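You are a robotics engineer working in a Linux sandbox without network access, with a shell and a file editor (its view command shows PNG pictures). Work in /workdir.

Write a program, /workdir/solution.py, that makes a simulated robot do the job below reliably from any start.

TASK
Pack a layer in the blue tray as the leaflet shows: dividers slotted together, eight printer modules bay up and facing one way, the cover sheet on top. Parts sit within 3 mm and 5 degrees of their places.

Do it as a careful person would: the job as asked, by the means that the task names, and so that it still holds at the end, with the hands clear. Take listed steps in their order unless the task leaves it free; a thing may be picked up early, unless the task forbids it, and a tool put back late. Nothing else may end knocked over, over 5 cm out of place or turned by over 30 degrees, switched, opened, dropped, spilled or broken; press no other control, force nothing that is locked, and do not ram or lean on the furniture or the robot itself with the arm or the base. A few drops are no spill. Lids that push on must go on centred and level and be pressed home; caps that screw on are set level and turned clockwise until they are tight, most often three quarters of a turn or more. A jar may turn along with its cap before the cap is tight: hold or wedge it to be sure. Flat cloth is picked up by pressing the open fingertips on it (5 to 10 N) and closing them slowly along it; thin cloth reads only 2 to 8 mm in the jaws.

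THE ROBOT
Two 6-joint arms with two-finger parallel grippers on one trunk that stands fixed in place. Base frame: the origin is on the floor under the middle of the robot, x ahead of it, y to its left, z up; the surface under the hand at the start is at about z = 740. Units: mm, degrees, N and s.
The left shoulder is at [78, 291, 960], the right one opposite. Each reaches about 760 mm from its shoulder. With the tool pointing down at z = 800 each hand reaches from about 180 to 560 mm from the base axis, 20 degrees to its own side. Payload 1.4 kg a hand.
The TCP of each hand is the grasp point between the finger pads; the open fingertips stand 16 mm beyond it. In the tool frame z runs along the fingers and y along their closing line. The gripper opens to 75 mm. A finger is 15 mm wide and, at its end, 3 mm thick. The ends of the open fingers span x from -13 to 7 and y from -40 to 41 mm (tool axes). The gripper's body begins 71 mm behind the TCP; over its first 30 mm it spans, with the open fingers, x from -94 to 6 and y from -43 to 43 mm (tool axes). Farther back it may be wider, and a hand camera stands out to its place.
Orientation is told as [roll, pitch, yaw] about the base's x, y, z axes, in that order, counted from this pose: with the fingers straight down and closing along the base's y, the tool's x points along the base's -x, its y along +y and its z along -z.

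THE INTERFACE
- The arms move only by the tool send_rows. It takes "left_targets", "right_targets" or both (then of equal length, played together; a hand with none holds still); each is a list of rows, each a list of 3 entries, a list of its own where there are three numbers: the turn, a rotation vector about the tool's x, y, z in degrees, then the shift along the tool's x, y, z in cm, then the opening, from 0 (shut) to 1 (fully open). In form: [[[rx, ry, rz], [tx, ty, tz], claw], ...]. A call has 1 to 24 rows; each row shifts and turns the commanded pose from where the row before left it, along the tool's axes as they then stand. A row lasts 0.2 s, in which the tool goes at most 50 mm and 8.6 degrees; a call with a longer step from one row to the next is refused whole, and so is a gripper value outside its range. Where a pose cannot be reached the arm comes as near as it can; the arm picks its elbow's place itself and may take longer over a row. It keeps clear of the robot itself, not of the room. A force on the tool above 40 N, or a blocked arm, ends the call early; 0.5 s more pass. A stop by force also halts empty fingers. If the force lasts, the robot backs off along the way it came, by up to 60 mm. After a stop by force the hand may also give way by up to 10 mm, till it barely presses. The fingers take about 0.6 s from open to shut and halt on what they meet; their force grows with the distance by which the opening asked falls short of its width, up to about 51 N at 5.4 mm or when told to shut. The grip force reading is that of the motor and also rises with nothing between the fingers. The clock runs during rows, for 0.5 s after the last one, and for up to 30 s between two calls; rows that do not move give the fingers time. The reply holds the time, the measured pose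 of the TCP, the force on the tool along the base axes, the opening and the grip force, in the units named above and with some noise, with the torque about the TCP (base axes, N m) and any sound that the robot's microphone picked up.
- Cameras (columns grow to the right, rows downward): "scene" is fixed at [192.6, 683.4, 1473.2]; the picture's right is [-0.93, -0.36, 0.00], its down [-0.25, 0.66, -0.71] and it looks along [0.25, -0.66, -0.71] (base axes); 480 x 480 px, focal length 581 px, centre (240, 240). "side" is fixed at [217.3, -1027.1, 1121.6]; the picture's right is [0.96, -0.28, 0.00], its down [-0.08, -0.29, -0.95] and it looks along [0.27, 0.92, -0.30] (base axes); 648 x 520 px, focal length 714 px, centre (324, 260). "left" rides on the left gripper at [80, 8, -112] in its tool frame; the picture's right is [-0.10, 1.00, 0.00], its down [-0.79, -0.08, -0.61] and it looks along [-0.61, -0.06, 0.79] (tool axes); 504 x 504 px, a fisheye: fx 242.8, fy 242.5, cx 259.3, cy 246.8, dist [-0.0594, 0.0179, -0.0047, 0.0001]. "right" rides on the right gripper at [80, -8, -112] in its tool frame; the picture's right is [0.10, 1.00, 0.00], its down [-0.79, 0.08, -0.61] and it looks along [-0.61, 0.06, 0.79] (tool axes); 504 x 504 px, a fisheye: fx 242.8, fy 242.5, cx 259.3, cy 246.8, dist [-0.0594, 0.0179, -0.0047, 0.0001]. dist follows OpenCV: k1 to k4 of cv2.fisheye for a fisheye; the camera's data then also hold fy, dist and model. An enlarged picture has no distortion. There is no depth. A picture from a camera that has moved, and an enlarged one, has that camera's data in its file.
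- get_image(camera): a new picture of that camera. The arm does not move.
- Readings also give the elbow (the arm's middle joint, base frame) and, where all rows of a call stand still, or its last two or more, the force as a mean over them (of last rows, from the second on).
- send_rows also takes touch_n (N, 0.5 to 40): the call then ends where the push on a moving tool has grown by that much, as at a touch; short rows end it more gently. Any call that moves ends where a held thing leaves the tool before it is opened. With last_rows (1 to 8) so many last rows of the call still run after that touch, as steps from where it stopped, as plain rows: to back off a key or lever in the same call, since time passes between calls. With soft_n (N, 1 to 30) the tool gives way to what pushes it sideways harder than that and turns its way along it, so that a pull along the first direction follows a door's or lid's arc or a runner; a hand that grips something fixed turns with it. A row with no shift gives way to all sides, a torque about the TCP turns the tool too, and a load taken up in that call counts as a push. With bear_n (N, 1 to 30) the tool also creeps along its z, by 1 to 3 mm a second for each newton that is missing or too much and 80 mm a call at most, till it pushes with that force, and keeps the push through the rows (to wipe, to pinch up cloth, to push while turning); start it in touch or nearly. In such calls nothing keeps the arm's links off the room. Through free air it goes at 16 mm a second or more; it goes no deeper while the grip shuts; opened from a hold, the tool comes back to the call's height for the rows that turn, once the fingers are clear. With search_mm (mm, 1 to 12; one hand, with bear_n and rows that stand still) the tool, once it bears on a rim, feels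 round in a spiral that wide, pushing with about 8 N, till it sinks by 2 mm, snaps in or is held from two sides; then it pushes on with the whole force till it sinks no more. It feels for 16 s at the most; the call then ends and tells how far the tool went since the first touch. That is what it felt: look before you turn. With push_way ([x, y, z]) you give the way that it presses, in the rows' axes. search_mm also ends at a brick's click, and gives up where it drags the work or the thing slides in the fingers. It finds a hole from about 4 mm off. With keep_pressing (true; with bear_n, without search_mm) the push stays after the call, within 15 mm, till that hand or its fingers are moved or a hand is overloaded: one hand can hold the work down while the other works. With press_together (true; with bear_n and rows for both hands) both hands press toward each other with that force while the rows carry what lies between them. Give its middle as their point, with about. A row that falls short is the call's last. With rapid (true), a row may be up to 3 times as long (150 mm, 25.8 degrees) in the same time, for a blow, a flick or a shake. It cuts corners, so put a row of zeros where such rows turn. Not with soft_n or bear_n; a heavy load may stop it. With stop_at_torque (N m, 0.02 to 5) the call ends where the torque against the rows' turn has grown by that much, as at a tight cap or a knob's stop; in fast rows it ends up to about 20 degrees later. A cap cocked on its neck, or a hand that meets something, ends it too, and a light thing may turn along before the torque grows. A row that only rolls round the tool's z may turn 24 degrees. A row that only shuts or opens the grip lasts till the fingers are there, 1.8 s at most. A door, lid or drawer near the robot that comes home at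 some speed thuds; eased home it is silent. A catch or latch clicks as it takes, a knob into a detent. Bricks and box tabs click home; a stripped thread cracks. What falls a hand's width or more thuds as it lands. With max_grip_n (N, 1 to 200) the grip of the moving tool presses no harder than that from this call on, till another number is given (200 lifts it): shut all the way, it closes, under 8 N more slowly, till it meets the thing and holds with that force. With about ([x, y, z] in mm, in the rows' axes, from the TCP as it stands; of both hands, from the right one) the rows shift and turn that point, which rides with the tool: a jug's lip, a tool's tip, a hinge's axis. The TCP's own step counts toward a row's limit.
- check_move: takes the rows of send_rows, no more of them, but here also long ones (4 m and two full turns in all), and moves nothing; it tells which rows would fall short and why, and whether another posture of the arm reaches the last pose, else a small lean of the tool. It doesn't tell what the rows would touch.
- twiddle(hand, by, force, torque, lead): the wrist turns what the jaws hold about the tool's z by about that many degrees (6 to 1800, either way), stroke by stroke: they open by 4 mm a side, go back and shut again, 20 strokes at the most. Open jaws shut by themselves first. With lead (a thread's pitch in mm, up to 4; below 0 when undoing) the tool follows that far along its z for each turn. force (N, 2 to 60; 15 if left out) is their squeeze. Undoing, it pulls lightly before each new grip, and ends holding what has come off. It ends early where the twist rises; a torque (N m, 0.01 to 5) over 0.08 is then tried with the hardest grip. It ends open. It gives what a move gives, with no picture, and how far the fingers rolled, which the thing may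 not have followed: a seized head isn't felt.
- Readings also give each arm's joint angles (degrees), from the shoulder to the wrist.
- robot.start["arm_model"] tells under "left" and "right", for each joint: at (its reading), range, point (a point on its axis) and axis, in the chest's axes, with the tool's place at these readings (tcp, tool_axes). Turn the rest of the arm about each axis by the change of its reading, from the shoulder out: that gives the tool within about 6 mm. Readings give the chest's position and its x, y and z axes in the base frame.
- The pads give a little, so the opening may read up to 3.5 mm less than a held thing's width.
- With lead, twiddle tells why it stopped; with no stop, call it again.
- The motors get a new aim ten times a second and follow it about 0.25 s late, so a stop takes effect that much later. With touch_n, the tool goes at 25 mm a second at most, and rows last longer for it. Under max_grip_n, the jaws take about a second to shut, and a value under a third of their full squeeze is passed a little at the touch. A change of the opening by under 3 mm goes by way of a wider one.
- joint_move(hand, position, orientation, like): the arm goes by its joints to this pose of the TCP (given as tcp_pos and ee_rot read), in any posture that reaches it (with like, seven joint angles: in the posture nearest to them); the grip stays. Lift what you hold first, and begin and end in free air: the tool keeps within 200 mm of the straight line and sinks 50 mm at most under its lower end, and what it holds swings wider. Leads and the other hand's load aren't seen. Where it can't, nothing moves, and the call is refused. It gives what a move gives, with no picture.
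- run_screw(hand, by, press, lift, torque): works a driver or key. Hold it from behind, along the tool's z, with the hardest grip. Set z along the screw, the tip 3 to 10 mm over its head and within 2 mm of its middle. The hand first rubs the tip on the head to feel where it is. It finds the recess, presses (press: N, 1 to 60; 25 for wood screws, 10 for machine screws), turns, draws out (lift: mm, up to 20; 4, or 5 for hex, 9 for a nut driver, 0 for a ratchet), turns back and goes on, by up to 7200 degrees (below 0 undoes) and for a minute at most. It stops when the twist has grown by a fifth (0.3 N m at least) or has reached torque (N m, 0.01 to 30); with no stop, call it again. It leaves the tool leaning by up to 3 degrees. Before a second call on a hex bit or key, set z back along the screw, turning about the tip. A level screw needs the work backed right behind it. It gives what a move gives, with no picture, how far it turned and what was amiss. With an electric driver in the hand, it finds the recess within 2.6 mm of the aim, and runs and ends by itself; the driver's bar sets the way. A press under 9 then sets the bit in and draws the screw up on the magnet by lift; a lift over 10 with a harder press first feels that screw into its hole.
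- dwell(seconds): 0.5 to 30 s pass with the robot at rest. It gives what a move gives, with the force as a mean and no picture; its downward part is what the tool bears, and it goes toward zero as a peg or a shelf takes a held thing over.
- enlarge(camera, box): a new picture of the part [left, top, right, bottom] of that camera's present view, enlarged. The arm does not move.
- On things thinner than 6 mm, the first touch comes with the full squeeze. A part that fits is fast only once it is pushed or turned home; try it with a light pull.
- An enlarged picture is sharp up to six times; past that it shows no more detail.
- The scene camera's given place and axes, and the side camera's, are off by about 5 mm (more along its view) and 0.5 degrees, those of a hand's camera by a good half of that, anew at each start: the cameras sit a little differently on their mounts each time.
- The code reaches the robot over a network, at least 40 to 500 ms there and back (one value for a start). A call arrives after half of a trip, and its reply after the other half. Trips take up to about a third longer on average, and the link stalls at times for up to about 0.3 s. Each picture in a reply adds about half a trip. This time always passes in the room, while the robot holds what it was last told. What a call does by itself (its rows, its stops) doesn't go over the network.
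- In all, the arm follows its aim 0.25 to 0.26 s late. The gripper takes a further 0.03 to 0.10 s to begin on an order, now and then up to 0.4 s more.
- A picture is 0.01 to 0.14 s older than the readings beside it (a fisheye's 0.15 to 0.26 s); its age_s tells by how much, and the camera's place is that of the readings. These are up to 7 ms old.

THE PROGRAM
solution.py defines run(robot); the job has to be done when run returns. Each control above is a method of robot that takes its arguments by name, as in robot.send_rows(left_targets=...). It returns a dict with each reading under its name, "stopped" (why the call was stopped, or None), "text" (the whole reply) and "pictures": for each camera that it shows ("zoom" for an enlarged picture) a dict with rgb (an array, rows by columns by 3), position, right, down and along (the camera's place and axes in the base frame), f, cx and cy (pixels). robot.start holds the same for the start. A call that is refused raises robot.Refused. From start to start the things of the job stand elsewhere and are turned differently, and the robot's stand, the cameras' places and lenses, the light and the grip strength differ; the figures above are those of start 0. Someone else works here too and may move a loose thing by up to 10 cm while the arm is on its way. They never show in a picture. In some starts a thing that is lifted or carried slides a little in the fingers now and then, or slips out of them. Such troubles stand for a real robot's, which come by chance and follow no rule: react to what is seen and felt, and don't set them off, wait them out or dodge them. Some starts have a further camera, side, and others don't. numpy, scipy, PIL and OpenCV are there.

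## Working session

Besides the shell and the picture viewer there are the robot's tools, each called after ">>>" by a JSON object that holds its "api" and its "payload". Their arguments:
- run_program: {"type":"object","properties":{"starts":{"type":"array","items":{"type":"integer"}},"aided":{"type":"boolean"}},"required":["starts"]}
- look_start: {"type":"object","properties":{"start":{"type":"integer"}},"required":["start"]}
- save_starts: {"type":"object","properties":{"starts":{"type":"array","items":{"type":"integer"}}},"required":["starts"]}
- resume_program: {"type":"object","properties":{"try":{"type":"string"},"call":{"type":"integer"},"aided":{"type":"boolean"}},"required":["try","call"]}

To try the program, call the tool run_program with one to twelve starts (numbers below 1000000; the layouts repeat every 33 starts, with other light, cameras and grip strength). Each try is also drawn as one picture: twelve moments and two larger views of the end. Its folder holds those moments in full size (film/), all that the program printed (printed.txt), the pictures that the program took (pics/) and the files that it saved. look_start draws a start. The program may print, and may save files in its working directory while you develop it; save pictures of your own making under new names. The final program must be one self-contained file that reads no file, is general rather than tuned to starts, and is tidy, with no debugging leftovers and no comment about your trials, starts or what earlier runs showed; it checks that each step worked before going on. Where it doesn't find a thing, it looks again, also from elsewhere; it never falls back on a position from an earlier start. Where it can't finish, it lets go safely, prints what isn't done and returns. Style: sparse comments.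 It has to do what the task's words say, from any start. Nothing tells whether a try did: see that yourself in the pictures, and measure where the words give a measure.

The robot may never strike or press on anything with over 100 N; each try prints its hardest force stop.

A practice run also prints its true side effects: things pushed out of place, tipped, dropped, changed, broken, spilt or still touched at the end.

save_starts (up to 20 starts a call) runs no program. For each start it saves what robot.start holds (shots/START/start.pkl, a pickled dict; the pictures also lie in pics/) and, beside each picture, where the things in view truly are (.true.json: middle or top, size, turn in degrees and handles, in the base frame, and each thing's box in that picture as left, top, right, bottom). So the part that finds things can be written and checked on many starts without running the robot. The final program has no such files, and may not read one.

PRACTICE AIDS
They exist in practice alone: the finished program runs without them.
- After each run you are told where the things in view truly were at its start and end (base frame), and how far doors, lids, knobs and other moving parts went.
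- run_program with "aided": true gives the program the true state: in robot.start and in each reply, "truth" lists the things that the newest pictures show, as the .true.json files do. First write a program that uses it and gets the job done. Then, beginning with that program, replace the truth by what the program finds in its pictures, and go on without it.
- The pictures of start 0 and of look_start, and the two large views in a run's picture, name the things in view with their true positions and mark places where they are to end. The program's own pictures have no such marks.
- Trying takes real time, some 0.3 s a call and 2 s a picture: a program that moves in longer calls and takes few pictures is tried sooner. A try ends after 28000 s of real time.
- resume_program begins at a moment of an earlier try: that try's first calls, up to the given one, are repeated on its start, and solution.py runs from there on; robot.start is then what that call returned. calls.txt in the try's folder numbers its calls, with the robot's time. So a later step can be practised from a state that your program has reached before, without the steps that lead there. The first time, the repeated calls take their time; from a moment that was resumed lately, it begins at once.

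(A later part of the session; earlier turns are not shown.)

>>> {"api": "run_program", "payload": {"starts": [417,427,431,409,400,401,402,403,404,405,406,407]}}

```text
start 417: the program ran to its end; ended at 852 s after 609 calls; force stops 0; side effects: none; picture: runs/036_start417/film.png
truly, at the start (base frame, mm): blue layer tray middle [417.0, -77.0, 751.0], turned -93.0 degrees; long divider middle [264.0, -76.0, 756.0], turned -92.0 degrees; short divider middle [234.0, -75.0, 756.0], turned -92.0 degrees; short divider middle [204.0, -74.0, 756.0], turned -92.0 degrees; short divider middle [174.0, -73.0, 756.0], turned -92.0 degrees; finished printer module middle [367.0, 394.0, 756.0], turned 44.0 degrees; finished printer module middle [215.0, 167.0, 759.0], turned -38.0 degrees; finished printer module middle [242.0, 345.0, 758.0], turned -83.0 degrees; finished printer module middle [469.0, 399.0, 756.0], turned 79.0 degrees; finished printer module middle [405.0, 286.0, 759.0], turned -94.0 degrees; finished printer module middle [405.0, 184.0, 759.0], turned -91.0 degrees; finished printer module middle [613.0, 328.0, 756.0], turned 109.0 degrees; finished printer module middle [513.0, 190.0, 759.0], turned 126.0 degrees; cover sheet middle [445.0, -427.0, 776.0], turned 6.0 degrees; divider rack middle [219.0, -75.0, 746.0], turned -92.0 degrees; feed card middle [360.0, 235.0, 741.0], turned -90.0 degrees
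truly, at the end (base frame, mm): blue layer tray middle [416.0, -77.0, 751.0], turned -93.0 degrees; long divider middle [417.0, -77.0, 755.0], turned -93.0 degrees; short divider middle [416.0, -77.0, 755.0], turned 176.0 degrees; short divider middle [412.0, -159.0, 755.0], turned 176.0 degrees; short divider middle [421.0, 5.0, 755.0], turned 176.0 degrees; finished printer module middle [374.0, -198.0, 760.0], turned -94.0 degrees; finished printer module middle [444.0, -200.0, 760.0], turned -94.0 degrees; finished printer module middle [459.0, 44.0, 760.0], turned -94.0 degrees; finished printer module middle [379.0, -116.0, 760.0], turned -94.0 degrees; finished printer module middle [455.0, -38.0, 760.0], turned -94.0 degrees; finished printer module middle [449.0, -120.0, 760.0], turned -93.0 degrees; finished printer module middle [389.0, 47.0, 760.0], turned -94.0 degrees; finished printer module middle [383.0, -34.0, 760.0], turned -94.0 degrees; cover sheet middle [416.0, -76.0, 777.0], turned 87.0 degrees; network plug middle [357.0, 464.0, 747.0], turned -90.0 degrees; network plug middle [357.0, 516.0, 747.0], turned -90.0 degrees
Setback: the fingers do not get down to a module.

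start 427: the program ran to its end; ended at 973 s after 664 calls; force stops 1, the hardest at 40 N; side effects: none; picture: runs/036_start427/film.png
truly, at the start (base frame, mm): blue layer tray middle [421.0, -251.0, 751.0], turned -85.0 degrees; long divider middle [297.0, -270.0, 756.0], turned -92.0 degrees; short divider middle [267.0, -269.0, 756.0], turned -92.0 degrees; short divider middle [237.0, -268.0, 756.0], turned -92.0 degrees; short divider middle [207.0, -267.0, 756.0], turned -92.0 degrees; finished printer module middle [190.0, 126.0, 758.0], turned -20.0 degrees; finished printer module middle [216.0, 233.0, 756.0], turned 166.0 degrees; finished printer module middle [384.0, 190.0, 760.0], turned 31.0 degrees; finished printer module middle [302.0, -10.0, 760.0], turned 92.0 degrees; finished printer module middle [214.0, -92.0, 756.0], turned -178.0 degrees; finished printer module middle [360.0, 82.0, 759.0], turned -160.0 degrees; finished printer module middle [549.0, 140.0, 760.0], turned -63.0 degrees; finished printer module middle [500.0, -2.0, 759.0], turned -165.0 degrees; cover sheet middle [355.0, -550.0, 776.0], turned 4.0 degrees; feed card middle [360.0, 85.0, 741.0], turned -90.0 degrees; divider rack middle [252.0, -268.0, 746.0], turned -92.0 degrees
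truly, at the end (base frame, mm): blue layer tray middle [420.0, -252.0, 751.0], turned -85.0 degrees; long divider middle [420.0, -252.0, 755.0], turned -85.0 degrees; short divider middle [421.0, -251.0, 755.0], turned -175.0 degrees; short divider middle [427.0, -333.0, 755.0], turned -175.0 degrees; short divider middle [414.0, -170.0, 755.0], turned 4.0 degrees; finished printer module middle [377.0, -132.0, 760.0], turned -86.0 degrees; finished printer module middle [389.0, -295.0, 760.0], turned -85.0 degrees; finished printer module middle [396.0, -378.0, 760.0], turned -85.0 degrees; finished printer module middle [465.0, -371.0, 760.0], turned -85.0 degrees; finished printer module middle [446.0, -127.0, 760.0], turned -86.0 degrees; finished printer module middle [458.0, -290.0, 760.0], turned -85.0 degrees; finished printer module middle [382.0, -212.0, 760.0], turned -86.0 degrees; finished printer module middle [452.0, -208.0, 760.0], turned -85.0 degrees; cover sheet middle [420.0, -251.0, 777.0], turned 95.0 degrees; power plug middle [354.0, 424.0, 746.0], turned -90.0 degrees; power plug middle [354.0, 476.0, 746.0], turned -90.0 degrees
Setback: the right arm was stopped: stopped in row 1 (right hand): the force on the tool passed its limit at 40 N (the readings are from after the stop); the commanded pose is now the measured one.
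Setback: a module does not sit in the fingers as it should.
Setback: a module has to be taken anew.

start 431: the program ran to its end; ended at 903 s after 583 calls; force stops 0; side effects: none; picture: runs/036_start431/film.png
truly, at the start (base frame, mm): blue layer tray middle [406.0, -286.0, 751.0], turned -93.0 degrees; long divider middle [285.0, -263.0, 756.0], turned -84.0 degrees; short divider middle [255.0, -266.0, 756.0], turned -84.0 degrees; short divider middle [225.0, -269.0, 756.0], turned -84.0 degrees; short divider middle [196.0, -273.0, 756.0], turned -84.0 degrees; finished printer module middle [186.0, 76.0, 759.0], turned -80.0 degrees; finished printer module middle [195.0, -114.0, 756.0], turned -82.0 degrees; finished printer module middle [367.0, 187.0, 756.0], turned 5.0 degrees; finished printer module middle [325.0, -36.0, 759.0], turned 37.0 degrees; finished printer module middle [405.0, 86.0, 759.0], turned -94.0 degrees; finished printer module middle [544.0, 77.0, 758.0], turned 161.0 degrees; finished printer module middle [560.0, 213.0, 756.0], turned 113.0 degrees; finished printer module middle [479.0, -48.0, 759.0], turned 82.0 degrees; cover sheet middle [354.0, -567.0, 776.0], turned 4.0 degrees; feed card middle [360.0, 35.0, 741.0], turned -90.0 degrees; divider rack middle [240.0, -268.0, 746.0], turned -84.0 degrees
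truly, at the end (base frame, mm): blue layer tray middle [405.0, -286.0, 751.0], turned -93.0 degrees; long divider middle [405.0, -286.0, 755.0], turned 87.0 degrees; short divider middle [405.0, -286.0, 755.0], turned 177.0 degrees; short divider middle [400.0, -368.0, 755.0], turned 177.0 degrees; short divider middle [410.0, -204.0, 755.0], turned 176.0 degrees; finished printer module middle [378.0, -161.0, 760.0], turned -94.0 degrees; finished printer module middle [374.0, -244.0, 760.0], turned -94.0 degrees; finished printer module middle [438.0, -329.0, 760.0], turned -93.0 degrees; finished printer module middle [431.0, -411.0, 760.0], turned -92.0 degrees; finished printer module middle [443.0, -248.0, 760.0], turned -94.0 degrees; finished printer module middle [369.0, -325.0, 760.0], turned -94.0 degrees; finished printer module middle [363.0, -407.0, 760.0], turned -93.0 degrees; finished printer module middle [447.0, -168.0, 760.0], turned -94.0 degrees; cover sheet middle [405.0, -285.0, 777.0], turned 86.0 degrees; power plug middle [354.0, 426.0, 746.0], turned -90.0 degrees; usb plug middle [354.0, 484.0, 744.0], turned -90.0 degrees
Setback: a module does not sit in the fingers as it should.

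start 409: the program ran to its end; ended at 925 s after 572 calls; force stops 0; side effects: none; picture: runs/036_start409/film.png
truly, at the start (base frame, mm): blue layer tray middle [477.0, -126.0, 751.0], turned 92.0 degrees; long divider middle [355.0, -141.0, 756.0], turned -96.0 degrees; short divider middle [325.0, -138.0, 756.0], turned -96.0 degrees; short divider middle [295.0, -135.0, 756.0], turned -96.0 degrees; short divider middle [265.0, -132.0, 756.0], turned -96.0 degrees; finished printer module middle [225.0, 261.0, 758.0], turned 98.0 degrees; finished printer module middle [356.0, 147.0, 759.0], turned 42.0 degrees; finished printer module middle [367.0, 253.0, 759.0], turned 170.0 degrees; finished printer module middle [473.0, 122.0, 759.0], turned 117.0 degrees; finished printer module middle [479.0, 274.0, 759.0], turned -163.0 degrees; finished printer module middle [758.0, 164.0, 756.0], turned 175.0 degrees; finished printer module middle [356.0, 350.0, 756.0], turned -179.0 degrees; finished printer module middle [610.0, 144.0, 758.0], turned -29.0 degrees; cover sheet middle [349.0, -452.0, 776.0], turned -4.0 degrees; feed card middle [410.0, 185.0, 741.0], turned -90.0 degrees; divider rack middle [310.0, -136.0, 746.0], turned -96.0 degrees
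truly, at the end (base frame, mm): blue layer tray middle [477.0, -126.0, 751.0], turned 92.0 degrees; long divider middle [477.0, -126.0, 755.0], turned -88.0 degrees; short divider middle [477.0, -126.0, 755.0], turned -179.0 degrees; short divider middle [479.0, -208.0, 755.0], turned -179.0 degrees; short divider middle [475.0, -44.0, 755.0], turned -179.0 degrees; finished printer module middle [441.0, -87.0, 760.0], turned -88.0 degrees; finished printer module middle [515.0, -248.0, 760.0], turned -88.0 degrees; finished printer module middle [509.0, -3.0, 760.0], turned -88.0 degrees; finished printer module middle [445.0, -250.0, 760.0], turned -87.0 degrees; finished printer module middle [512.0, -85.0, 760.0], turned -89.0 degrees; finished printer module middle [438.0, -3.0, 760.0], turned -88.0 degrees; finished printer module middle [512.0, -165.0, 760.0], turned -88.0 degrees; finished printer module middle [442.0, -168.0, 760.0], turned -90.0 degrees; cover sheet middle [477.0, -126.0, 777.0], turned 91.0 degrees; sheet rest middle [349.0, -452.0, 757.0], turned -4.0 degrees; network lead middle [305.0, 440.0, 743.0]

start 400: the program ran to its end; ended at 855 s after 583 calls; force stops 0; side effects: none; picture: runs/036_start400/film.png
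truly, at the start (base frame, mm): blue layer tray middle [470.0, -78.0, 751.0], turned -85.0 degrees; long divider middle [339.0, -72.0, 756.0], turned -86.0 degrees; short divider middle [309.0, -74.0, 756.0], turned -86.0 degrees; short divider middle [279.0, -76.0, 756.0], turned -86.0 degrees; short divider middle [249.0, -78.0, 756.0], turned -86.0 degrees; finished printer module middle [273.0, 81.0, 756.0], turned -177.0 degrees; finished printer module middle [226.0, 344.0, 758.0], turned 89.0 degrees; finished printer module middle [492.0, 387.0, 756.0], turned -110.0 degrees; finished printer module middle [367.0, 184.0, 759.0], turned -89.0 degrees; finished printer module middle [455.0, 286.0, 759.0], turned -94.0 degrees; finished printer module middle [455.0, 184.0, 759.0], turned -91.0 degrees; finished printer module middle [317.0, 397.0, 756.0], turned 89.0 degrees; finished printer module middle [625.0, 201.0, 758.0], turned -33.0 degrees; cover sheet middle [398.0, -379.0, 776.0], turned -10.0 degrees; feed card middle [410.0, 235.0, 741.0], turned -90.0 degrees; sheet rest middle [398.0, -379.0, 757.0], turned -10.0 degrees
truly, at the end (base frame, mm): blue layer tray middle [470.0, -78.0, 751.0], turned -85.0 degrees; long divider middle [470.0, -78.0, 755.0], turned -85.0 degrees; short divider middle [470.0, -78.0, 755.0], turned -175.0 degrees; short divider middle [477.0, -160.0, 755.0], turned -175.0 degrees; short divider middle [463.0, 4.0, 755.0], turned -175.0 degrees; finished printer module middle [516.0, -196.0, 760.0], turned -84.0 degrees; finished printer module middle [423.0, 41.0, 760.0], turned -86.0 degrees; finished printer module middle [509.0, -115.0, 760.0], turned -85.0 degrees; finished printer module middle [500.0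, -33.0, 760.0], turned -85.0 degrees; finished printer module middle [438.0, -121.0, 760.0], turned -85.0 degrees; finished printer module middle [494.0, 49.0, 760.0], turned -85.0 degrees; finished printer module middle [446.0, -203.0, 760.0], turned -85.0 degrees; finished printer module middle [430.0, -41.0, 760.0], turned -84.0 degrees; cover sheet middle [470.0, -77.0, 777.0], turned -85.0 degrees; network lead middle [305.0, 490.0, 743.0]; network plug middle [407.0, 464.0, 747.0], turned -90.0 degrees
Setback: a module was not where it had been.
Setback: the left arm fell short.
Setback: a module needs another grip.
Setback: the left arm fell short.
Setback: the left arm fell short.

start 401: the program ran to its end; ended at 1288 s after 827 calls; force stops 0; side effects: none; picture: runs/036_start401/film.png
truly, at the start (base frame, mm): blue layer tray middle [531.0, -193.0, 751.0], turned 92.0 degrees; long divider middle [402.0, -166.0, 756.0], turned -82.0 degrees; short divider middle [372.0, -170.0, 756.0], turned -82.0 degrees; short divider middle [343.0, -175.0, 756.0], turned -82.0 degrees; short divider middle [313.0, -179.0, 756.0], turned -82.0 degrees; finished printer module middle [351.0, 267.0, 759.0], turned -89.0 degrees; finished printer module middle [538.0, 52.0, 756.0], turned 105.0 degrees; finished printer module middle [429.0, 316.0, 760.0], turned 78.0 degrees; finished printer module middle [362.0, 165.0, 759.0], turned 24.0 degrees; finished printer module middle [527.0, 281.0, 759.0], turned -89.0 degrees; finished printer module middle [535.0, 180.0, 759.0], turned -86.0 degrees; finished printer module middle [632.0, 341.0, 758.0], turned -19.0 degrees; finished printer module middle [649.0, 188.0, 758.0], turned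 14.0 degrees; cover sheet middle [447.0, -441.0, 776.0], turned -6.0 degrees; divider rack middle [358.0, -172.0, 746.0], turned -82.0 degrees; network lead middle [355.0, 440.0, 743.0]
truly, at the end (base frame, mm): blue layer tray middle [530.0, -194.0, 751.0], turned 91.0 degrees; long divider middle [530.0, -194.0, 755.0], turned -89.0 degrees; short divider middle [530.0, -194.0, 755.0], turned -179.0 degrees; short divider middle [531.0, -276.0, 755.0], turned -179.0 degrees; short divider middle [528.0, -112.0, 755.0], turned -179.0 degrees; finished printer module middle [564.0, -152.0, 760.0], turned -89.0 degrees; finished printer module middle [495.0, -237.0, 760.0], turned -89.0 degrees; finished printer module middle [564.0, -233.0, 760.0], turned -89.0 degrees; finished printer module middle [567.0, -317.0, 760.0], turned -90.0 degrees; finished printer module middle [496.0, -319.0, 760.0], turned -89.0 degrees; finished printer module middle [563.0, -69.0, 760.0], turned -89.0 degrees; finished printer module middle [490.0, -73.0, 760.0], turned -87.0 degrees; finished printer module middle [494.0, -154.0, 760.0], turned -90.0 degrees; cover sheet middle [529.0, -193.0, 777.0], turned 92.0 degrees; network lead middle [355.0, 440.0, 743.0]; power lead middle [354.0, 550.0, 743.0]
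Setback: a module was not where it had been.
Setback: the left arm was stopped: stopped in row 10 (left hand): the held thing left the tool; the commanded pose is now the measured one.

start 402: the program ran to its end; ended at 1166 s after 709 calls; force stops 0; side effects: none; picture: runs/036_start402/film.png
truly, at the start (base frame, mm): blue layer tray middle [580.0, -295.0, 751.0], turned -88.0 degrees; long divider middle [467.0, -294.0, 756.0], turned -94.0 degrees; short divider middle [437.0, -292.0, 756.0], turned -94.0 degrees; short divider middle [407.0, -290.0, 756.0], turned -94.0 degrees; short divider middle [377.0, -287.0, 756.0], turned -94.0 degrees; finished printer module middle [498.0, -18.0, 759.0], turned -164.0 degrees; finished printer module middle [344.0, -36.0, 759.0], turned -120.0 degrees; finished printer module middle [362.0, 209.0, 756.0], turned 12.0 degrees; finished printer module middle [453.0, 79.0, 759.0], turned 87.0 degrees; finished printer module middle [358.0, -147.0, 756.0], turned -156.0 degrees; finished printer module middle [527.0, 185.0, 756.0], turned 130.0 degrees; finished printer module middle [744.0, 95.0, 756.0], turned 11.0 degrees; finished printer module middle [648.0, -67.0, 758.0], turned 74.0 degrees; cover sheet middle [486.0, -608.0, 776.0], turned -4.0 degrees; power lead middle [404.0, 400.0, 743.0]; network lead middle [405.0, 290.0, 743.0]
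truly, at the end (base frame, mm): blue layer tray middle [569.0, -295.0, 751.0], turned -88.0 degrees; long divider middle [569.0, -295.0, 755.0], turned 92.0 degrees; short divider middle [569.0, -295.0, 755.0], turned -178.0 degrees; short divider middle [573.0, -377.0, 755.0], turned -178.0 degrees; short divider middle [566.0, -213.0, 755.0], turned -178.0 degrees; finished printer module middle [535.0, -339.0, 760.0], turned -89.0 degrees; finished printer module middle [541.0, -418.0, 760.0], turned -88.0 degrees; finished printer module middle [606.0, -335.0, 760.0], turned -88.0 degrees; finished printer module middle [599.0, -170.0, 760.0], turned -87.0 degrees; finished printer module middle [609.0, -416.0, 760.0], turned -88.0 degrees; finished printer module middle [602.0, -253.0, 760.0], turned -88.0 degrees; finished printer module middle [530.0, -175.0, 760.0], turned -88.0 degrees; finished printer module middle [533.0, -256.0, 760.0], turned -88.0 degrees; cover sheet middle [569.0, -294.0, 777.0], turned 92.0 degrees; power lead middle [404.0, 400.0, 743.0]; network lead middle [405.0, 290.0, 743.0]

start 403: the program ran to its end; ended at 1292 s after 769 calls; force stops 0; side effects: none; picture: runs/036_start403/film.png
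truly, at the start (base frame, mm): blue layer tray middle [531.0, -115.0, 751.0], turned -97.0 degrees; long divider middle [401.0, -81.0, 756.0], turned -97.0 degrees; short divider middle [371.0, -77.0, 756.0], turned -97.0 degrees; short divider middle [342.0, -74.0, 756.0], turned -97.0 degrees; short divider middle [312.0, -70.0, 756.0], turned -97.0 degrees; finished printer module middle [288.0, 260.0, 760.0], turned 17.0 degrees; finished printer module middle [288.0, 134.0, 758.0], turned 119.0 degrees; finished printer module middle [382.0, 183.0, 759.0], turned 88.0 degrees; finished printer module middle [368.0, 389.0, 756.0], turned -179.0 degrees; finished printer module middle [707.0, 308.0, 756.0], turned 122.0 degrees; finished printer module middle [468.0, 195.0, 759.0], turned -11.0 degrees; finished printer module middle [553.0, 397.0, 756.0], turned 63.0 degrees; finished printer module middle [596.0, 152.0, 759.0], turned -91.0 degrees; cover sheet middle [470.0, -393.0, 776.0], turned 4.0 degrees; divider rack middle [356.0, -75.0, 746.0], turned -97.0 degrees; feed card middle [460.0, 235.0, 741.0], turned -90.0 degrees
truly, at the end (base frame, mm): blue layer tray middle [531.0, -115.0, 751.0], turned -97.0 degrees; long divider middle [531.0, -115.0, 755.0], turned -97.0 degrees; short divider middle [531.0, -115.0, 755.0], turned 173.0 degrees; short divider middle [521.0, -196.0, 755.0], turned 173.0 degrees; short divider middle [541.0, -34.0, 755.0], turned 173.0 degrees; finished printer module middle [479.0, -232.0, 760.0], turned -97.0 degrees; finished printer module middle [502.0, -70.0, 760.0], turned -97.0 degrees; finished printer module middle [561.0, -159.0, 760.0], turned -97.0 degrees; finished printer module middle [551.0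, -240.0, 760.0], turned -96.0 degrees; finished printer module middle [510.0, 12.0, 760.0], turned -98.0 degrees; finished printer module middle [580.0, 4.0, 760.0], turned -97.0 degrees; finished printer module middle [492.0, -152.0, 760.0], turned -97.0 degrees; finished printer module middle [570.0, -79.0, 760.0], turned -98.0 degrees; cover sheet middle [529.0, -115.0, 777.0], turned 83.0 degrees; network lead middle [355.0, 490.0, 743.0]; network plug middle [457.0, 464.0, 747.0], turned -90.0 degrees

start 404: the program ran to its end; ended at 839 s after 561 calls; force stops 0; side effects: none; picture: runs/036_start404/film.png
truly, at the start (base frame, mm): blue layer tray middle [474.0, -207.0, 751.0], turned -88.0 degrees; long divider middle [356.0, -228.0, 756.0], turned -88.0 degrees; short divider middle [326.0, -229.0, 756.0], turned -88.0 degrees; short divider middle [296.0, -231.0, 756.0], turned -88.0 degrees; short divider middle [266.0, -232.0, 756.0], turned -88.0 degrees; finished printer module middle [556.0, 236.0, 756.0], turned -169.0 degrees; finished printer module middle [263.0, -98.0, 756.0], turned -168.0 degrees; finished printer module middle [357.0, 197.0, 758.0], turned 95.0 degrees; finished printer module middle [355.0, 30.0, 759.0], turned -88.0 degrees; finished printer module middle [661.0, 89.0, 756.0], turned 133.0 degrees; finished printer module middle [443.0, 32.0, 759.0], turned -90.0 degrees; finished printer module middle [529.0, 135.0, 759.0], turned -89.0 degrees; finished printer module middle [531.0, 33.0, 759.0], turned -93.0 degrees; cover sheet middle [353.0, -526.0, 776.0], turned -16.0 degrees; divider rack middle [311.0, -230.0, 746.0], turned -88.0 degrees; power lead middle [304.0, 450.0, 743.0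]
truly, at the end (base frame, mm): blue layer tray middle [474.0, -207.0, 751.0], turned -88.0 degrees; long divider middle [474.0, -207.0, 755.0], turned -88.0 degrees; short divider middle [474.0, -207.0, 755.0], turned -178.0 degrees; short divider middle [477.0, -289.0, 755.0], turned -178.0 degrees; short divider middle [471.0, -125.0, 755.0], turned -178.0 degrees; finished printer module middle [440.0, -250.0, 760.0], turned -88.0 degrees; finished printer module middle [508.0, -166.0, 760.0], turned -88.0 degrees; finished printer module middle [441.0, -332.0, 760.0], turned -88.0 degrees; finished printer module middle [512.0, -329.0, 760.0], turned -88.0 degrees; finished printer module middle [435.0, -86.0, 760.0], turned -88.0 degrees; finished printer module middle [510.0, -248.0, 760.0], turned -88.0 degrees; finished printer module middle [436.0, -166.0, 760.0], turned -89.0 degrees; finished printer module middle [504.0, -83.0, 760.0], turned -90.0 degrees; cover sheet middle [473.0, -207.0, 777.0], turned 92.0 degrees; power lead middle [304.0, 450.0, 743.0]; sheet rest middle [353.0, -526.0, 757.0], turned -16.0 degrees
Setback: a module does not sit in the fingers as it should.
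Setback: a module needs another grip.

start 405: the program ran to its end; ended at 1118 s after 663 calls; force stops 0; side effects: none; picture: runs/036_start405/film.png
truly, at the start (base frame, mm): blue layer tray middle [544.0, -192.0, 751.0], turned -90.0 degrees; long divider middle [422.0, -205.0, 756.0], turned -95.0 degrees; short divider middle [392.0, -203.0, 756.0], turned -95.0 degrees; short divider middle [362.0, -200.0, 756.0], turned -95.0 degrees; short divider middle [332.0, -197.0, 756.0], turned -95.0 degrees; finished printer module middle [290.0, 138.0, 759.0], turned -112.0 degrees; finished printer module middle [479.0, 292.0, 756.0], turned 167.0 degrees; finished printer module middle [417.0, 186.0, 759.0], turned -87.0 degrees; finished printer module middle [417.0, 84.0, 759.0], turned -89.0 degrees; finished printer module middle [505.0, 186.0, 759.0], turned -94.0 degrees; finished printer module middle [320.0, 26.0, 760.0], turned -151.0 degrees; finished printer module middle [720.0, 216.0, 756.0], turned 60.0 degrees; finished printer module middle [581.0, 62.0, 759.0], turned 90.0 degrees; cover sheet middle [477.0, -532.0, 776.0], turned 7.0 degrees; divider rack middle [377.0, -201.0, 746.0], turned -95.0 degrees; feed card middle [460.0, 135.0, 741.0], turned -90.0 degrees
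truly, at the end (base frame, mm): blue layer tray middle [543.0, -193.0, 751.0], turned -90.0 degrees; long divider middle [543.0, -193.0, 755.0], turned 90.0 degrees; short divider middle [543.0, -193.0, 755.0], turned -180.0 degrees; short divider middle [543.0, -275.0, 755.0], turned -180.0 degrees; short divider middle [543.0, -111.0, 755.0], turned 180.0 degrees; finished printer module middle [508.0, -315.0, 760.0], turned -89.0 degrees; finished printer module middle [508.0, -233.0, 760.0], turned -89.0 degrees; finished printer module middle [576.0, -151.0, 760.0], turned -91.0 degrees; finished printer module middle [578.0, -315.0, 760.0], turned -90.0 degrees; finished printer module middle [577.0, -70.0, 760.0], turned -90.0 degrees; finished printer module middle [579.0, -235.0, 760.0], turned -89.0 degrees; finished printer module middle [508.0, -70.0, 760.0], turned -91.0 degrees; finished printer module middle [507.0, -151.0, 760.0], turned -90.0 degrees; cover sheet middle [542.0, -193.0, 777.0], turned 90.0 degrees; power lead middle [354.0, 500.0, 743.0]; network lead middle [355.0, 390.0, 743.0]

start 406: the program ran to its end; ended at 1502 s after 752 calls; force stops 0; side effects: none; picture: runs/036_start406/film.png
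truly, at the start (base frame, mm): blue layer tray middle [606.0, -109.0, 751.0], turned -101.0 degrees; long divider middle [433.0, -44.0, 756.0], turned -89.0 degrees; short divider middle [403.0, -44.0, 756.0], turned -89.0 degrees; short divider middle [373.0, -44.0, 756.0], turned -89.0 degrees; short divider middle [343.0, -45.0, 756.0], turned -89.0 degrees; finished printer module middle [352.0, 268.0, 759.0], turned -174.0 degrees; finished printer module middle [346.0, 114.0, 758.0], turned 126.0 degrees; finished printer module middle [467.0, 286.0, 759.0], turned -87.0 degrees; finished printer module middle [467.0, 184.0, 759.0], turned -89.0 degrees; finished printer module middle [555.0, 225.0, 759.0], turned -79.0 degrees; finished printer module middle [768.0, 282.0, 756.0], turned -1.0 degrees; finished printer module middle [643.0, 286.0, 759.0], turned -90.0 degrees; finished printer module middle [667.0, 170.0, 759.0], turned -180.0 degrees; cover sheet middle [546.0, -420.0, 776.0], turned 4.0 degrees; network lead middle [405.0, 490.0, 743.0]; power lead middle [404.0, 600.0, 743.0]
truly, at the end (base frame, mm): blue layer tray middle [606.0, -109.0, 751.0], turned -101.0 degrees; long divider middle [606.0, -110.0, 755.0], turned -101.0 degrees; short divider middle [606.0, -109.0, 755.0], turned 169.0 degrees; short divider middle [590.0, -190.0, 755.0], turned 169.0 degrees; short divider middle [622.0, -29.0, 755.0], turned 169.0 degrees; finished printer module middle [616.0, -238.0, 760.0], turned -101.0 degrees; finished printer module middle [631.0, -156.0, 760.0], turned -101.0 degrees; finished printer module middle [547.0, -223.0, 760.0], turned -101.0 degrees; finished printer module middle [564.0, -143.0, 760.0], turned -101.0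 degrees; finished printer module middle [648.0, -76.0, 760.0], turned -101.0 degrees; finished printer module middle [594.0, 17.0, 760.0], turned -101.0 degrees; finished printer module middle [665.0, 3.0, 760.0], turned -101.0 degrees; finished printer module middle [580.0, -63.0, 760.0], turned -102.0 degrees; cover sheet middle [607.0, -110.0, 777.0], turned 79.0 degrees; network lead middle [405.0, 490.0, 743.0]; power lead middle [404.0, 600.0, 743.0]
Setback: a module was not where it had been.
Setback: a module was not where it had been.

start 407: the program ran to its end; ended at 931 s after 587 calls; force stops 0; side effects: none; picture: runs/036_start407/film.png
truly, at the start (base frame, mm): blue layer tray middle [480.0, -314.0, 751.0], turned 86.0 degrees; long divider middle [331.0, -315.0, 756.0], turned -84.0 degrees; short divider middle [301.0, -318.0, 756.0], turned -84.0 degrees; short divider middle [271.0, -322.0, 756.0], turned -84.0 degrees; short divider middle [241.0, -325.0, 756.0], turned -84.0 degrees; finished printer module middle [366.0, 192.0, 756.0], turned -102.0 degrees; finished printer module middle [256.0, 49.0, 759.0], turned 10.0 degrees; finished printer module middle [696.0, 124.0, 756.0], turned 73.0 degrees; finished printer module middle [267.0, -89.0, 758.0], turned -53.0 degrees; finished printer module middle [420.0, 18.0, 759.0], turned 149.0 degrees; finished printer module middle [483.0, -83.0, 757.0], turned 3.0 degrees; finished printer module middle [559.0, 164.0, 756.0], turned 169.0 degrees; finished printer module middle [635.0, -4.0, 756.0], turned 148.0 degrees; cover sheet middle [411.0, -597.0, 776.0], turned 6.0 degrees; power lead middle [304.0, 400.0, 743.0]; network lead middle [305.0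, 290.0, 743.0]
truly, at the end (base frame, mm): blue layer tray middle [480.0, -314.0, 751.0], turned 86.0 degrees; long divider middle [480.0, -314.0, 755.0], turned 86.0 degrees; short divider middle [480.0, -314.0, 755.0], turned -4.0 degrees; short divider middle [475.0, -396.0, 755.0], turned -4.0 degrees; short divider middle [486.0, -232.0, 755.0], turned -3.0 degrees; finished printer module middle [437.0, -435.0, 760.0], turned -94.0 degrees; finished printer module middle [507.0, -438.0, 760.0], turned -93.0 degrees; finished printer module middle [454.0, -188.0, 760.0], turned -94.0 degrees; finished printer module middle [524.0, -193.0, 760.0], turned -93.0 degrees; finished printer module middle [517.0, -275.0, 760.0], turned -94.0 degrees; finished printer module middle [513.0, -356.0, 760.0], turned -94.0 degrees; finished printer module middle [443.0, -353.0, 760.0], turned -94.0 degrees; finished printer module middle [448.0, -271.0, 760.0], turned -94.0 degrees; cover sheet middle [481.0, -314.0, 777.0], turned 86.0 degrees; power lead middle [304.0, 400.0, 743.0]; power plug middle [404.0, 426.0, 746.0], turned -90.0 degrees
```

```bash
cd /workdir; cp solution.py solution_run036.py; rm -rf dev_v10; cp -r dev dev_v10; ls runs/036_start400; for d in runs/036_start*; do echo "== $d"; cut -c1-130 $d/printed.txt; done
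cat > dev/meas.py <<'E'
import numpy as np,sys
def rz(a):a=np.radians(a);return np.array([[np.cos(a),-np.sin(a)],[np.sin(a),np.cos(a)]])
for line in open(sys.argv[1]):
    if not line.strip(): continue
    s,rest=line.split(':');V=np.array([[float(x) for x in p.split()] for p in rest.split(',')])
    tray,D,P,C=V[0],V[1:5],V[5:13],V[13]
    y0=tray[2]%180-180;S=D[1:][np.argsort(D[1:,1])];d=S[0,:2]-S[2,:2];y0+=np.clip(np.degrees(np.arctan2(d[1],d[0]))-y0,-.5,.5)*.7
    f=lambda X:(X[...,:2]-tray[:2])@rz(y0)
    cells=np.array([(x,y) for y in(35,-35) for x in(123,41,-41,-123)]);seats=np.array([(0,0),(82,0),(-82,0)])
    e=np.linalg.norm(f(P)[:,None]-cells,axis=2)
    print(s,'div %.1f'%np.linalg.norm(f(D)[:,None]-seats,axis=2).min(1).max(),'mod',np.sort(e.min(1)).round(1),'cells',len(set(e.argmin(1))),'yaw %.1f'%np.abs((P[:,2]-y0+180)%360-180).max(),'cover %.1f %.1f deg'%(np.linalg.norm(f(C)),abs((C[2]-y0+90)%180-90)))
E
cat > dev/end036.txt <<'E'
417: 416 -77 -93,417 -77 -93,416 -77 176,412 -159 176,421 5 176,374 -198 -94,444 -200 -94,459 44 -94,379 -116 -94,455 -38 -94,449 -120 -93,389 47 -94,383 -34 -94,416 -76 87
427: 420 -252 -85,420 -252 -85,421 -251 -175,427 -333 -175,414 -170 4,377 -132 -86,389 -295 -85,396 -378 -85,465 -371 -85,446 -127 -86,458 -290 -85,382 -212 -86,452 -208 -85,420 -251 95
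431: 405 -286 -93,405 -286 87,405 -286 177,400 -368 177,410 -204 176,378 -161 -94,374 -244 -94,438 -329 -93,431 -411 -92,443 -248 -94,369 -325 -94,363 -407 -93,447 -168 -94,405 -285 86
409: 477 -126 92,477 -126 -88,477 -126 -179,479 -208 -179,475 -44 -179,441 -87 -88,515 -248 -88,509 -3 -88,445 -250 -87,512 -85 -89,438 -3 -88,512 -165 -88,442 -168 -90,477 -126 91
400: 470 -78 -85,470 -78 -85,470 -78 -175,477 -160 -175,463 4 -175,516 -196 -84,423 41 -86,509 -115 -85,500 -33 -85,438 -121 -85,494 49 -85,446 -203 -85,430 -41 -84,470 -77 -85
401: 530 -194 91,530 -194 -89,530 -194 -179,531 -276 -179,528 -112 -179,564 -152 -89,495 -237 -89,564 -233 -89,567 -317 -90,496 -319 -89,563 -69 -89,490 -73 -87,494 -154 -90,529 -193 92
402: 569 -295 -88,569 -295 92,569 -295 -178,573 -377 -178,566 -213 -178,535 -339 -89,541 -418 -88,606 -335 -88,599 -170 -87,609 -416 -88,602 -253 -88,530 -175 -88,533 -256 -88,569 -294 92
403: 531 -115 -97,531 -115 -97,531 -115 173,521 -196 173,541 -34 173,479 -232 -97,502 -70 -97,561 -159 -97,551 -240 -96,510 12 -98,580 4 -97,492 -152 -97,570 -79 -98,529 -115 83
404: 474 -207 -88,474 -207 -88,474 -207 -178,477 -289 -178,471 -125 -178,440 -250 -88,508 -166 -88,441 -332 -88,512 -329 -88,435 -86 -88,510 -248 -88,436 -166 -89,504 -83 -90,473 -207 92
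405: 543 -193 -90,543 -193 90,543 -193 -180,543 -275 -180,543 -111 180,508 -315 -89,508 -233 -89,576 -151 -91,578 -315 -90,577 -70 -90,579 -235 -89,508 -70 -91,507 -151 -90,542 -193 90
406: 606 -109 -101,606 -110 -101,606 -109 169,590 -190 169,622 -29 169,616 -238 -101,631 -156 -101,547 -223 -101,564 -143 -101,648 -76 -101,594 17 -101,665 3 -101,580 -63 -102,607 -110 79
407: 480 -314 86,480 -314 86,480 -314 -4,475 -396 -4,486 -232 -3,437 -435 -94,507 -438 -93,454 -188 -94,524 -193 -93,517 -275 -94,513 -356 -94,443 -353 -94,448 -271 -94,481 -314 86
E
python dev/meas.py dev/end036.txt
```

```text
calls.txt
film
film.png
pics
printed.txt
solution.py
== runs/036_start400
Setback: a module was not where it had been.
Setback: the left arm fell short.
Setback: a module needs another grip.
Setback: the left arm fell short.
Setback: the left arm fell short.
== runs/036_start401
Setback: a module was not where it had been.
Setback: the left arm was stopped: stopped in row 10 (left hand): the held thing left the tool; the commanded pose is now the meas
== runs/036_start402
== runs/036_start403
== runs/036_start404
Setback: a module does not sit in the fingers as it should.
Setback: a module needs another grip.
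== runs/036_start405
== runs/036_start406
Setback: a module was not where it had been.
Setback: a module was not where it had been.
== runs/036_start407
== runs/036_start409
== runs/036_start417
Setback: the fingers do not get down to a module.
== runs/036_start427
Setback: the right arm was stopped: stopped in row 1 (right hand): the force on the tool passed its limit at 40 N (the readings ar
Setback: a module does not sit in the fingers as it should.
Setback: a module has to be taken anew.
== runs/036_start431
Setback: a module does not sit in the fingers as it should.
417 div 1.0 mod [0.2 0.3 0.3 0.4 1.4 1.5 1.7 1.8] cells 8 yaw 0.9 cover 1.0 0.1 deg
427 div 1.4 mod [0.2 0.5 0.7 0.9 1.  1.3 2.  2. ] cells 8 yaw 0.7 cover 1.0 0.3 deg
431 div 0.3 mod [0.3 0.5 0.8 1.1 1.3 1.8 1.8 2.8] cells 8 yaw 1.3 cover 1.0 0.7 deg
409 div 0.4 mod [0.5 0.6 1.  1.1 1.2 1.2 1.5 1.6] cells 8 yaw 1.7 cover 0.0 0.6 deg
400 div 0.3 mod [0.6 1.  1.1 1.5 1.7 1.7 1.8 1.8] cells 8 yaw 1.1 cover 1.0 0.1 deg
401 div 0.5 mod [0.4 0.5 0.7 1.4 1.6 1.9 2.2 3.1] cells 8 yaw 2.0 cover 1.4 1.0 deg
402 div 0.7 mod [0.5 0.5 0.6 0.7 0.8 1.8 1.8 2.4] cells 8 yaw 1.3 cover 1.0 0.3 deg
403 div 0.4 mod [0.7 0.9 1.  1.  1.4 1.4 1.5 2.4] cells 8 yaw 1.0 cover 2.0 0.0 deg
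404 div 0.1 mod [0.6 0.8 0.9 1.3 1.4 1.5 2.  2.6] cells 8 yaw 2.1 cover 1.0 0.1 deg
405 div 0.0 mod [0.  1.  1.  1.  1.  1.4 1.4 2.2] cells 8 yaw 1.0 cover 1.0 0.0 deg
406 div 1.0 mod [0.5 0.6 0.8 1.1 1.4 1.6 2.1 2.1] cells 8 yaw 0.8 cover 1.4 0.2 deg
407 div 0.6 mod [0.3 0.7 0.8 0.8 1.  1.1 1.2 1.5] cells 8 yaw 0.9 cover 1.0 0.1 deg
```

View /workdir/runs/036_start400/film.png

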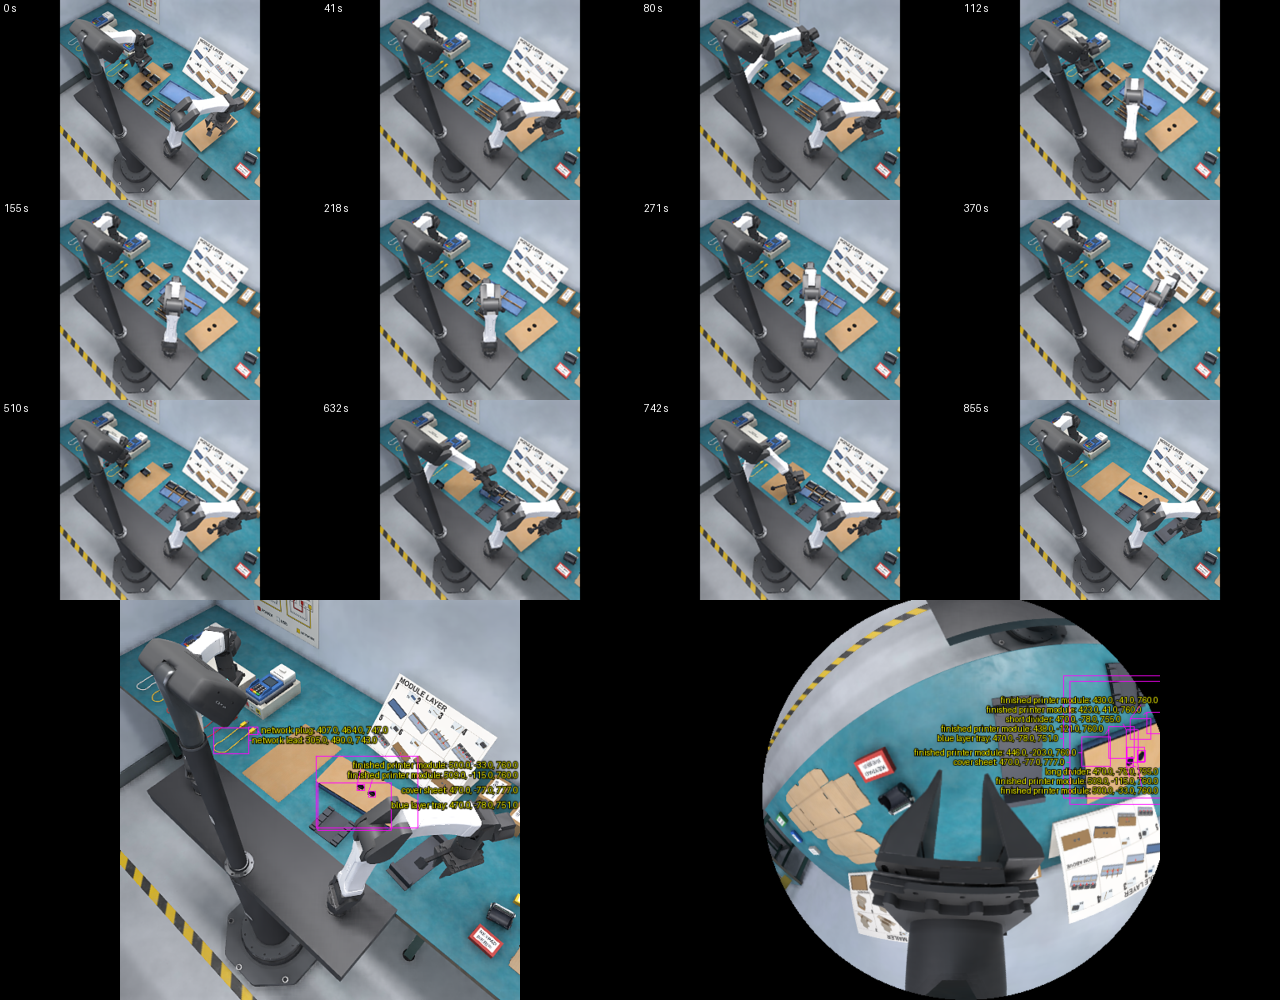

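```bash
cd /workdir; cat >> dev/meas.py <<'E'
    E=np.zeros((8,2));E[e.argmin(1)]=f(P)-cells[e.argmin(1)];globals().setdefault('ALL',[]).append(E)
A=np.array(ALL);np.set_printoptions(precision=2,suppress=True,linewidth=160)
for c,m,s in zip(cells,A.mean(0),A.std(0)):print(c,'mean',m,'sd',s)
print(A.reshape(-1,2).mean(0),A.reshape(-1,2).std(0),'per start mean sd',A.mean(1).std(0))
E
python dev/meas.py dev/end036.txt | tail -9; cat dev/x14.py; ls runs/036_start401/pics | tail -60 | tr '\n' ' '; python dev/x14.py 033 $(ls -d runs/033_start* | sed 's/.*start//') | tail -20
```

```text
[123  35] mean [-0.42 -0.26] sd [0.96 0.68]
[41 35] mean [-0.2 -0.1] sd [0.86 0.85]
[-41  35] mean [ 0.09 -0.06] sd [0.75 1.02]
[-123   35] mean [0.05 0.22] sd [1.22 0.77]
[123 -35] mean [ 0.06 -0.35] sd [0.73 1.22]
[ 41 -35] mean [0.21 0.02] sd [0.78 0.75]
[-41 -35] mean [ 0.01 -0.04] sd [0.93 0.92]
[-123  -35] mean [ 0.29 -0.13] sd [0.88 1.33]
[ 0.01 -0.09] [0.93 0.98] per start mean sd [0.48 0.5 ]
"""packed measurements per cell, with the truth"""
import sys,re,numpy as np
run=sys.argv[1]
C=[(x,y) for y in(35,-35) for x in(123,41,-41,-123)]
for s in sys.argv[2:]:
    L=open(f'/workdir/runs/{run}_start{s}/log.txt').read().split('\n');print('==',s)
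    out={i:[] for i in range(8)};tray=None;phase=''
    for l in L:
        if 'STEP check' in l: phase='c'
        m=re.match(r'\s+TRAY \[(.*?)\]',l)
        if m: tray=min(map(float,m.group(1).split()[:2]))
        m=re.match(r'\[(\d+) \d+\] MOVE (\d)',l)
        if m and out[int(m.group(2))]: out[int(m.group(2))].append('REDO')
        m=re.match(r'\[(\d+) \d+\]\s+packed (\d) \[(.*?)\] moved \[(.*?)\] \[(.*?)\] (.*)',l)
        if m:
            i=int(m.group(2));v=[float(x) for x in m.group(3).split()];sc=min(map(float,m.group(5).split()[:2]))
            T=[(np.array([float(x) for x in a.split()]),int(b)) for a,b,c in re.findall(r'\[(.*?)\]/(-?\d+)/(\d+)',m.group(6))]
            t=min(T,key=lambda t:np.linalg.norm(t[0][:2]-C[i])) if T else None
            out[i].append('%s%s(%.1f %.1f %.0f|%.2f %.2f|%s)'%(phase,m.group(1),v[0],v[1],v[5],sc,tray,'%d %d %d'%(*(t[0][:2]-C[i]),t[1]) if t else ''))
    for i in out: print(' ',i,*out[i][:5])
830_right.json 830_right.png 831_zoom.json 831_zoom.png 832_right.json 832_right.png 833_zoom.json 833_zoom.png 834_right.json 834_right.png 835_zoom.json 835_zoom.png 837_right.json 837_right.png 838_right.json 838_right.png 839_zoom.json 839_zoom.png 840_right.json 840_right.png 841_zoom.json 841_zoom.png 842_right.json 842_right.png 843_zoom.json 843_zoom.png 844_right.json 844_right.png 845_zoom.json 845_zoom.png 849_right.json 849_right.png 851_right.json 851_right.png 856_right.json 856_right.png 861_left.json 861_left.png 862_zoom.json 862_zoom.png 864_right.json 864_right.png 865_zoom.json 865_zoom.png 867_right.json 867_right.png 868_zoom.json 868_zoom.png 873_right.json 873_right.png 874_zoom.json 874_zoom.png 879_right.json 879_right.png 880_zoom.json 880_zoom.png 885_right.json 885_right.png 886_zoom.json 886_zoom.png   6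 440(0.0 -0.1 0|0.93 0.80|0 0 0) 444(0.4 -0.6 -0|0.97 0.77|0 0 0) c509(0.2 -0.5 -0|0.96 0.71|0 0 0)
  7 490(0.4 -0.0 -0|0.95 0.79|0 0 0) c511(0.6 0.1 -0|0.82 0.73|0 0 0)
== 280
  0 252(0.1 0.8 0|0.82 0.91|0 2 0) c501(-0.1 0.9 -0|0.95 0.87|0 2 0)
  1 275(-1.0 -0.1 0|0.94 0.82|-1 0 0) c503(-0.9 -0.1 0|0.89 0.89|-1 0 0)
  2 299(0.5 2.6 -0|0.96 0.82|1 2 0) 303(0.7 2.6 -0|0.97 0.79|1 2 0) REDO 328(0.2 0.3 -1|0.94 0.76|0 -1 0) c512(-0.1 0.4 -1|0.96 0.90|0 -1 0)
  3 356(0.7 1.2 -1|0.95 0.89|1 -1 0) c514(0.7 1.1 -1|0.94 0.90|1 -1 0)
  4 383(0.2 -0.6 -0|0.95 0.94|1 0 0) c505(0.1 -0.6 -0|0.84 0.85|0 0 0)
  5 410(-0.4 0.6 -1|0.95 0.77|0 1 0) c507(-0.4 0.5 -1|0.97 0.87|0 1 0)
  6 453(-0.4 -0.8 0|0.96 0.75|0 -1 1) c516(-0.5 -0.8 0|0.86 0.88|0 -1 1)
  7 497(-0.0 -0.5 -1|0.94 0.82|1 -2 0) c518(0.6 -0.8 -1|0.96 0.89|1 -2 0)
== 281
  0 298(0.1 1.6 -0|0.96 0.84|0 0 -1) c597(0.1 1.1 -0|0.91 0.84|0 0 -1)
  1 323(0.4 0.7 0|0.95 0.84|0 -1 0) c599(-0.1 0.1 0|0.96 0.85|0 -1 0)
  2 369(-0.7 1.8 -1|0.95 0.85|0 1 -1) 373(-0.5 1.4 -0|0.88 0.84|0 1 -1) c607(-0.5 1.3 -1|0.87 0.85|0 1 -1)
  3 415(0.2 1.6 -0|0.95 0.89|1 2 0) c609(0.3 1.5 0|0.94 0.81|1 2 0)
  4 449(0.2 -0.2 1|0.95 0.75|0 -1 0) c601(0.4 -0.1 1|0.96 0.82|0 -1 0)
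  5 500(0.1 0.8 -1|0.95 0.71|0 1 -1) c603(0.2 0.9 -1|0.94 0.84|0 1 -1)
  6 547(0.7 1.2 -1|0.90 0.67|1 2 -1) c611(0.8 1.2 -1|0.97 0.83|1 2 -1)
  7 593(0.0 1.6 -0|0.95 0.86|0 3 -1) c613(0.2 1.7 -0|0.96 0.79|0 3 -1)
```

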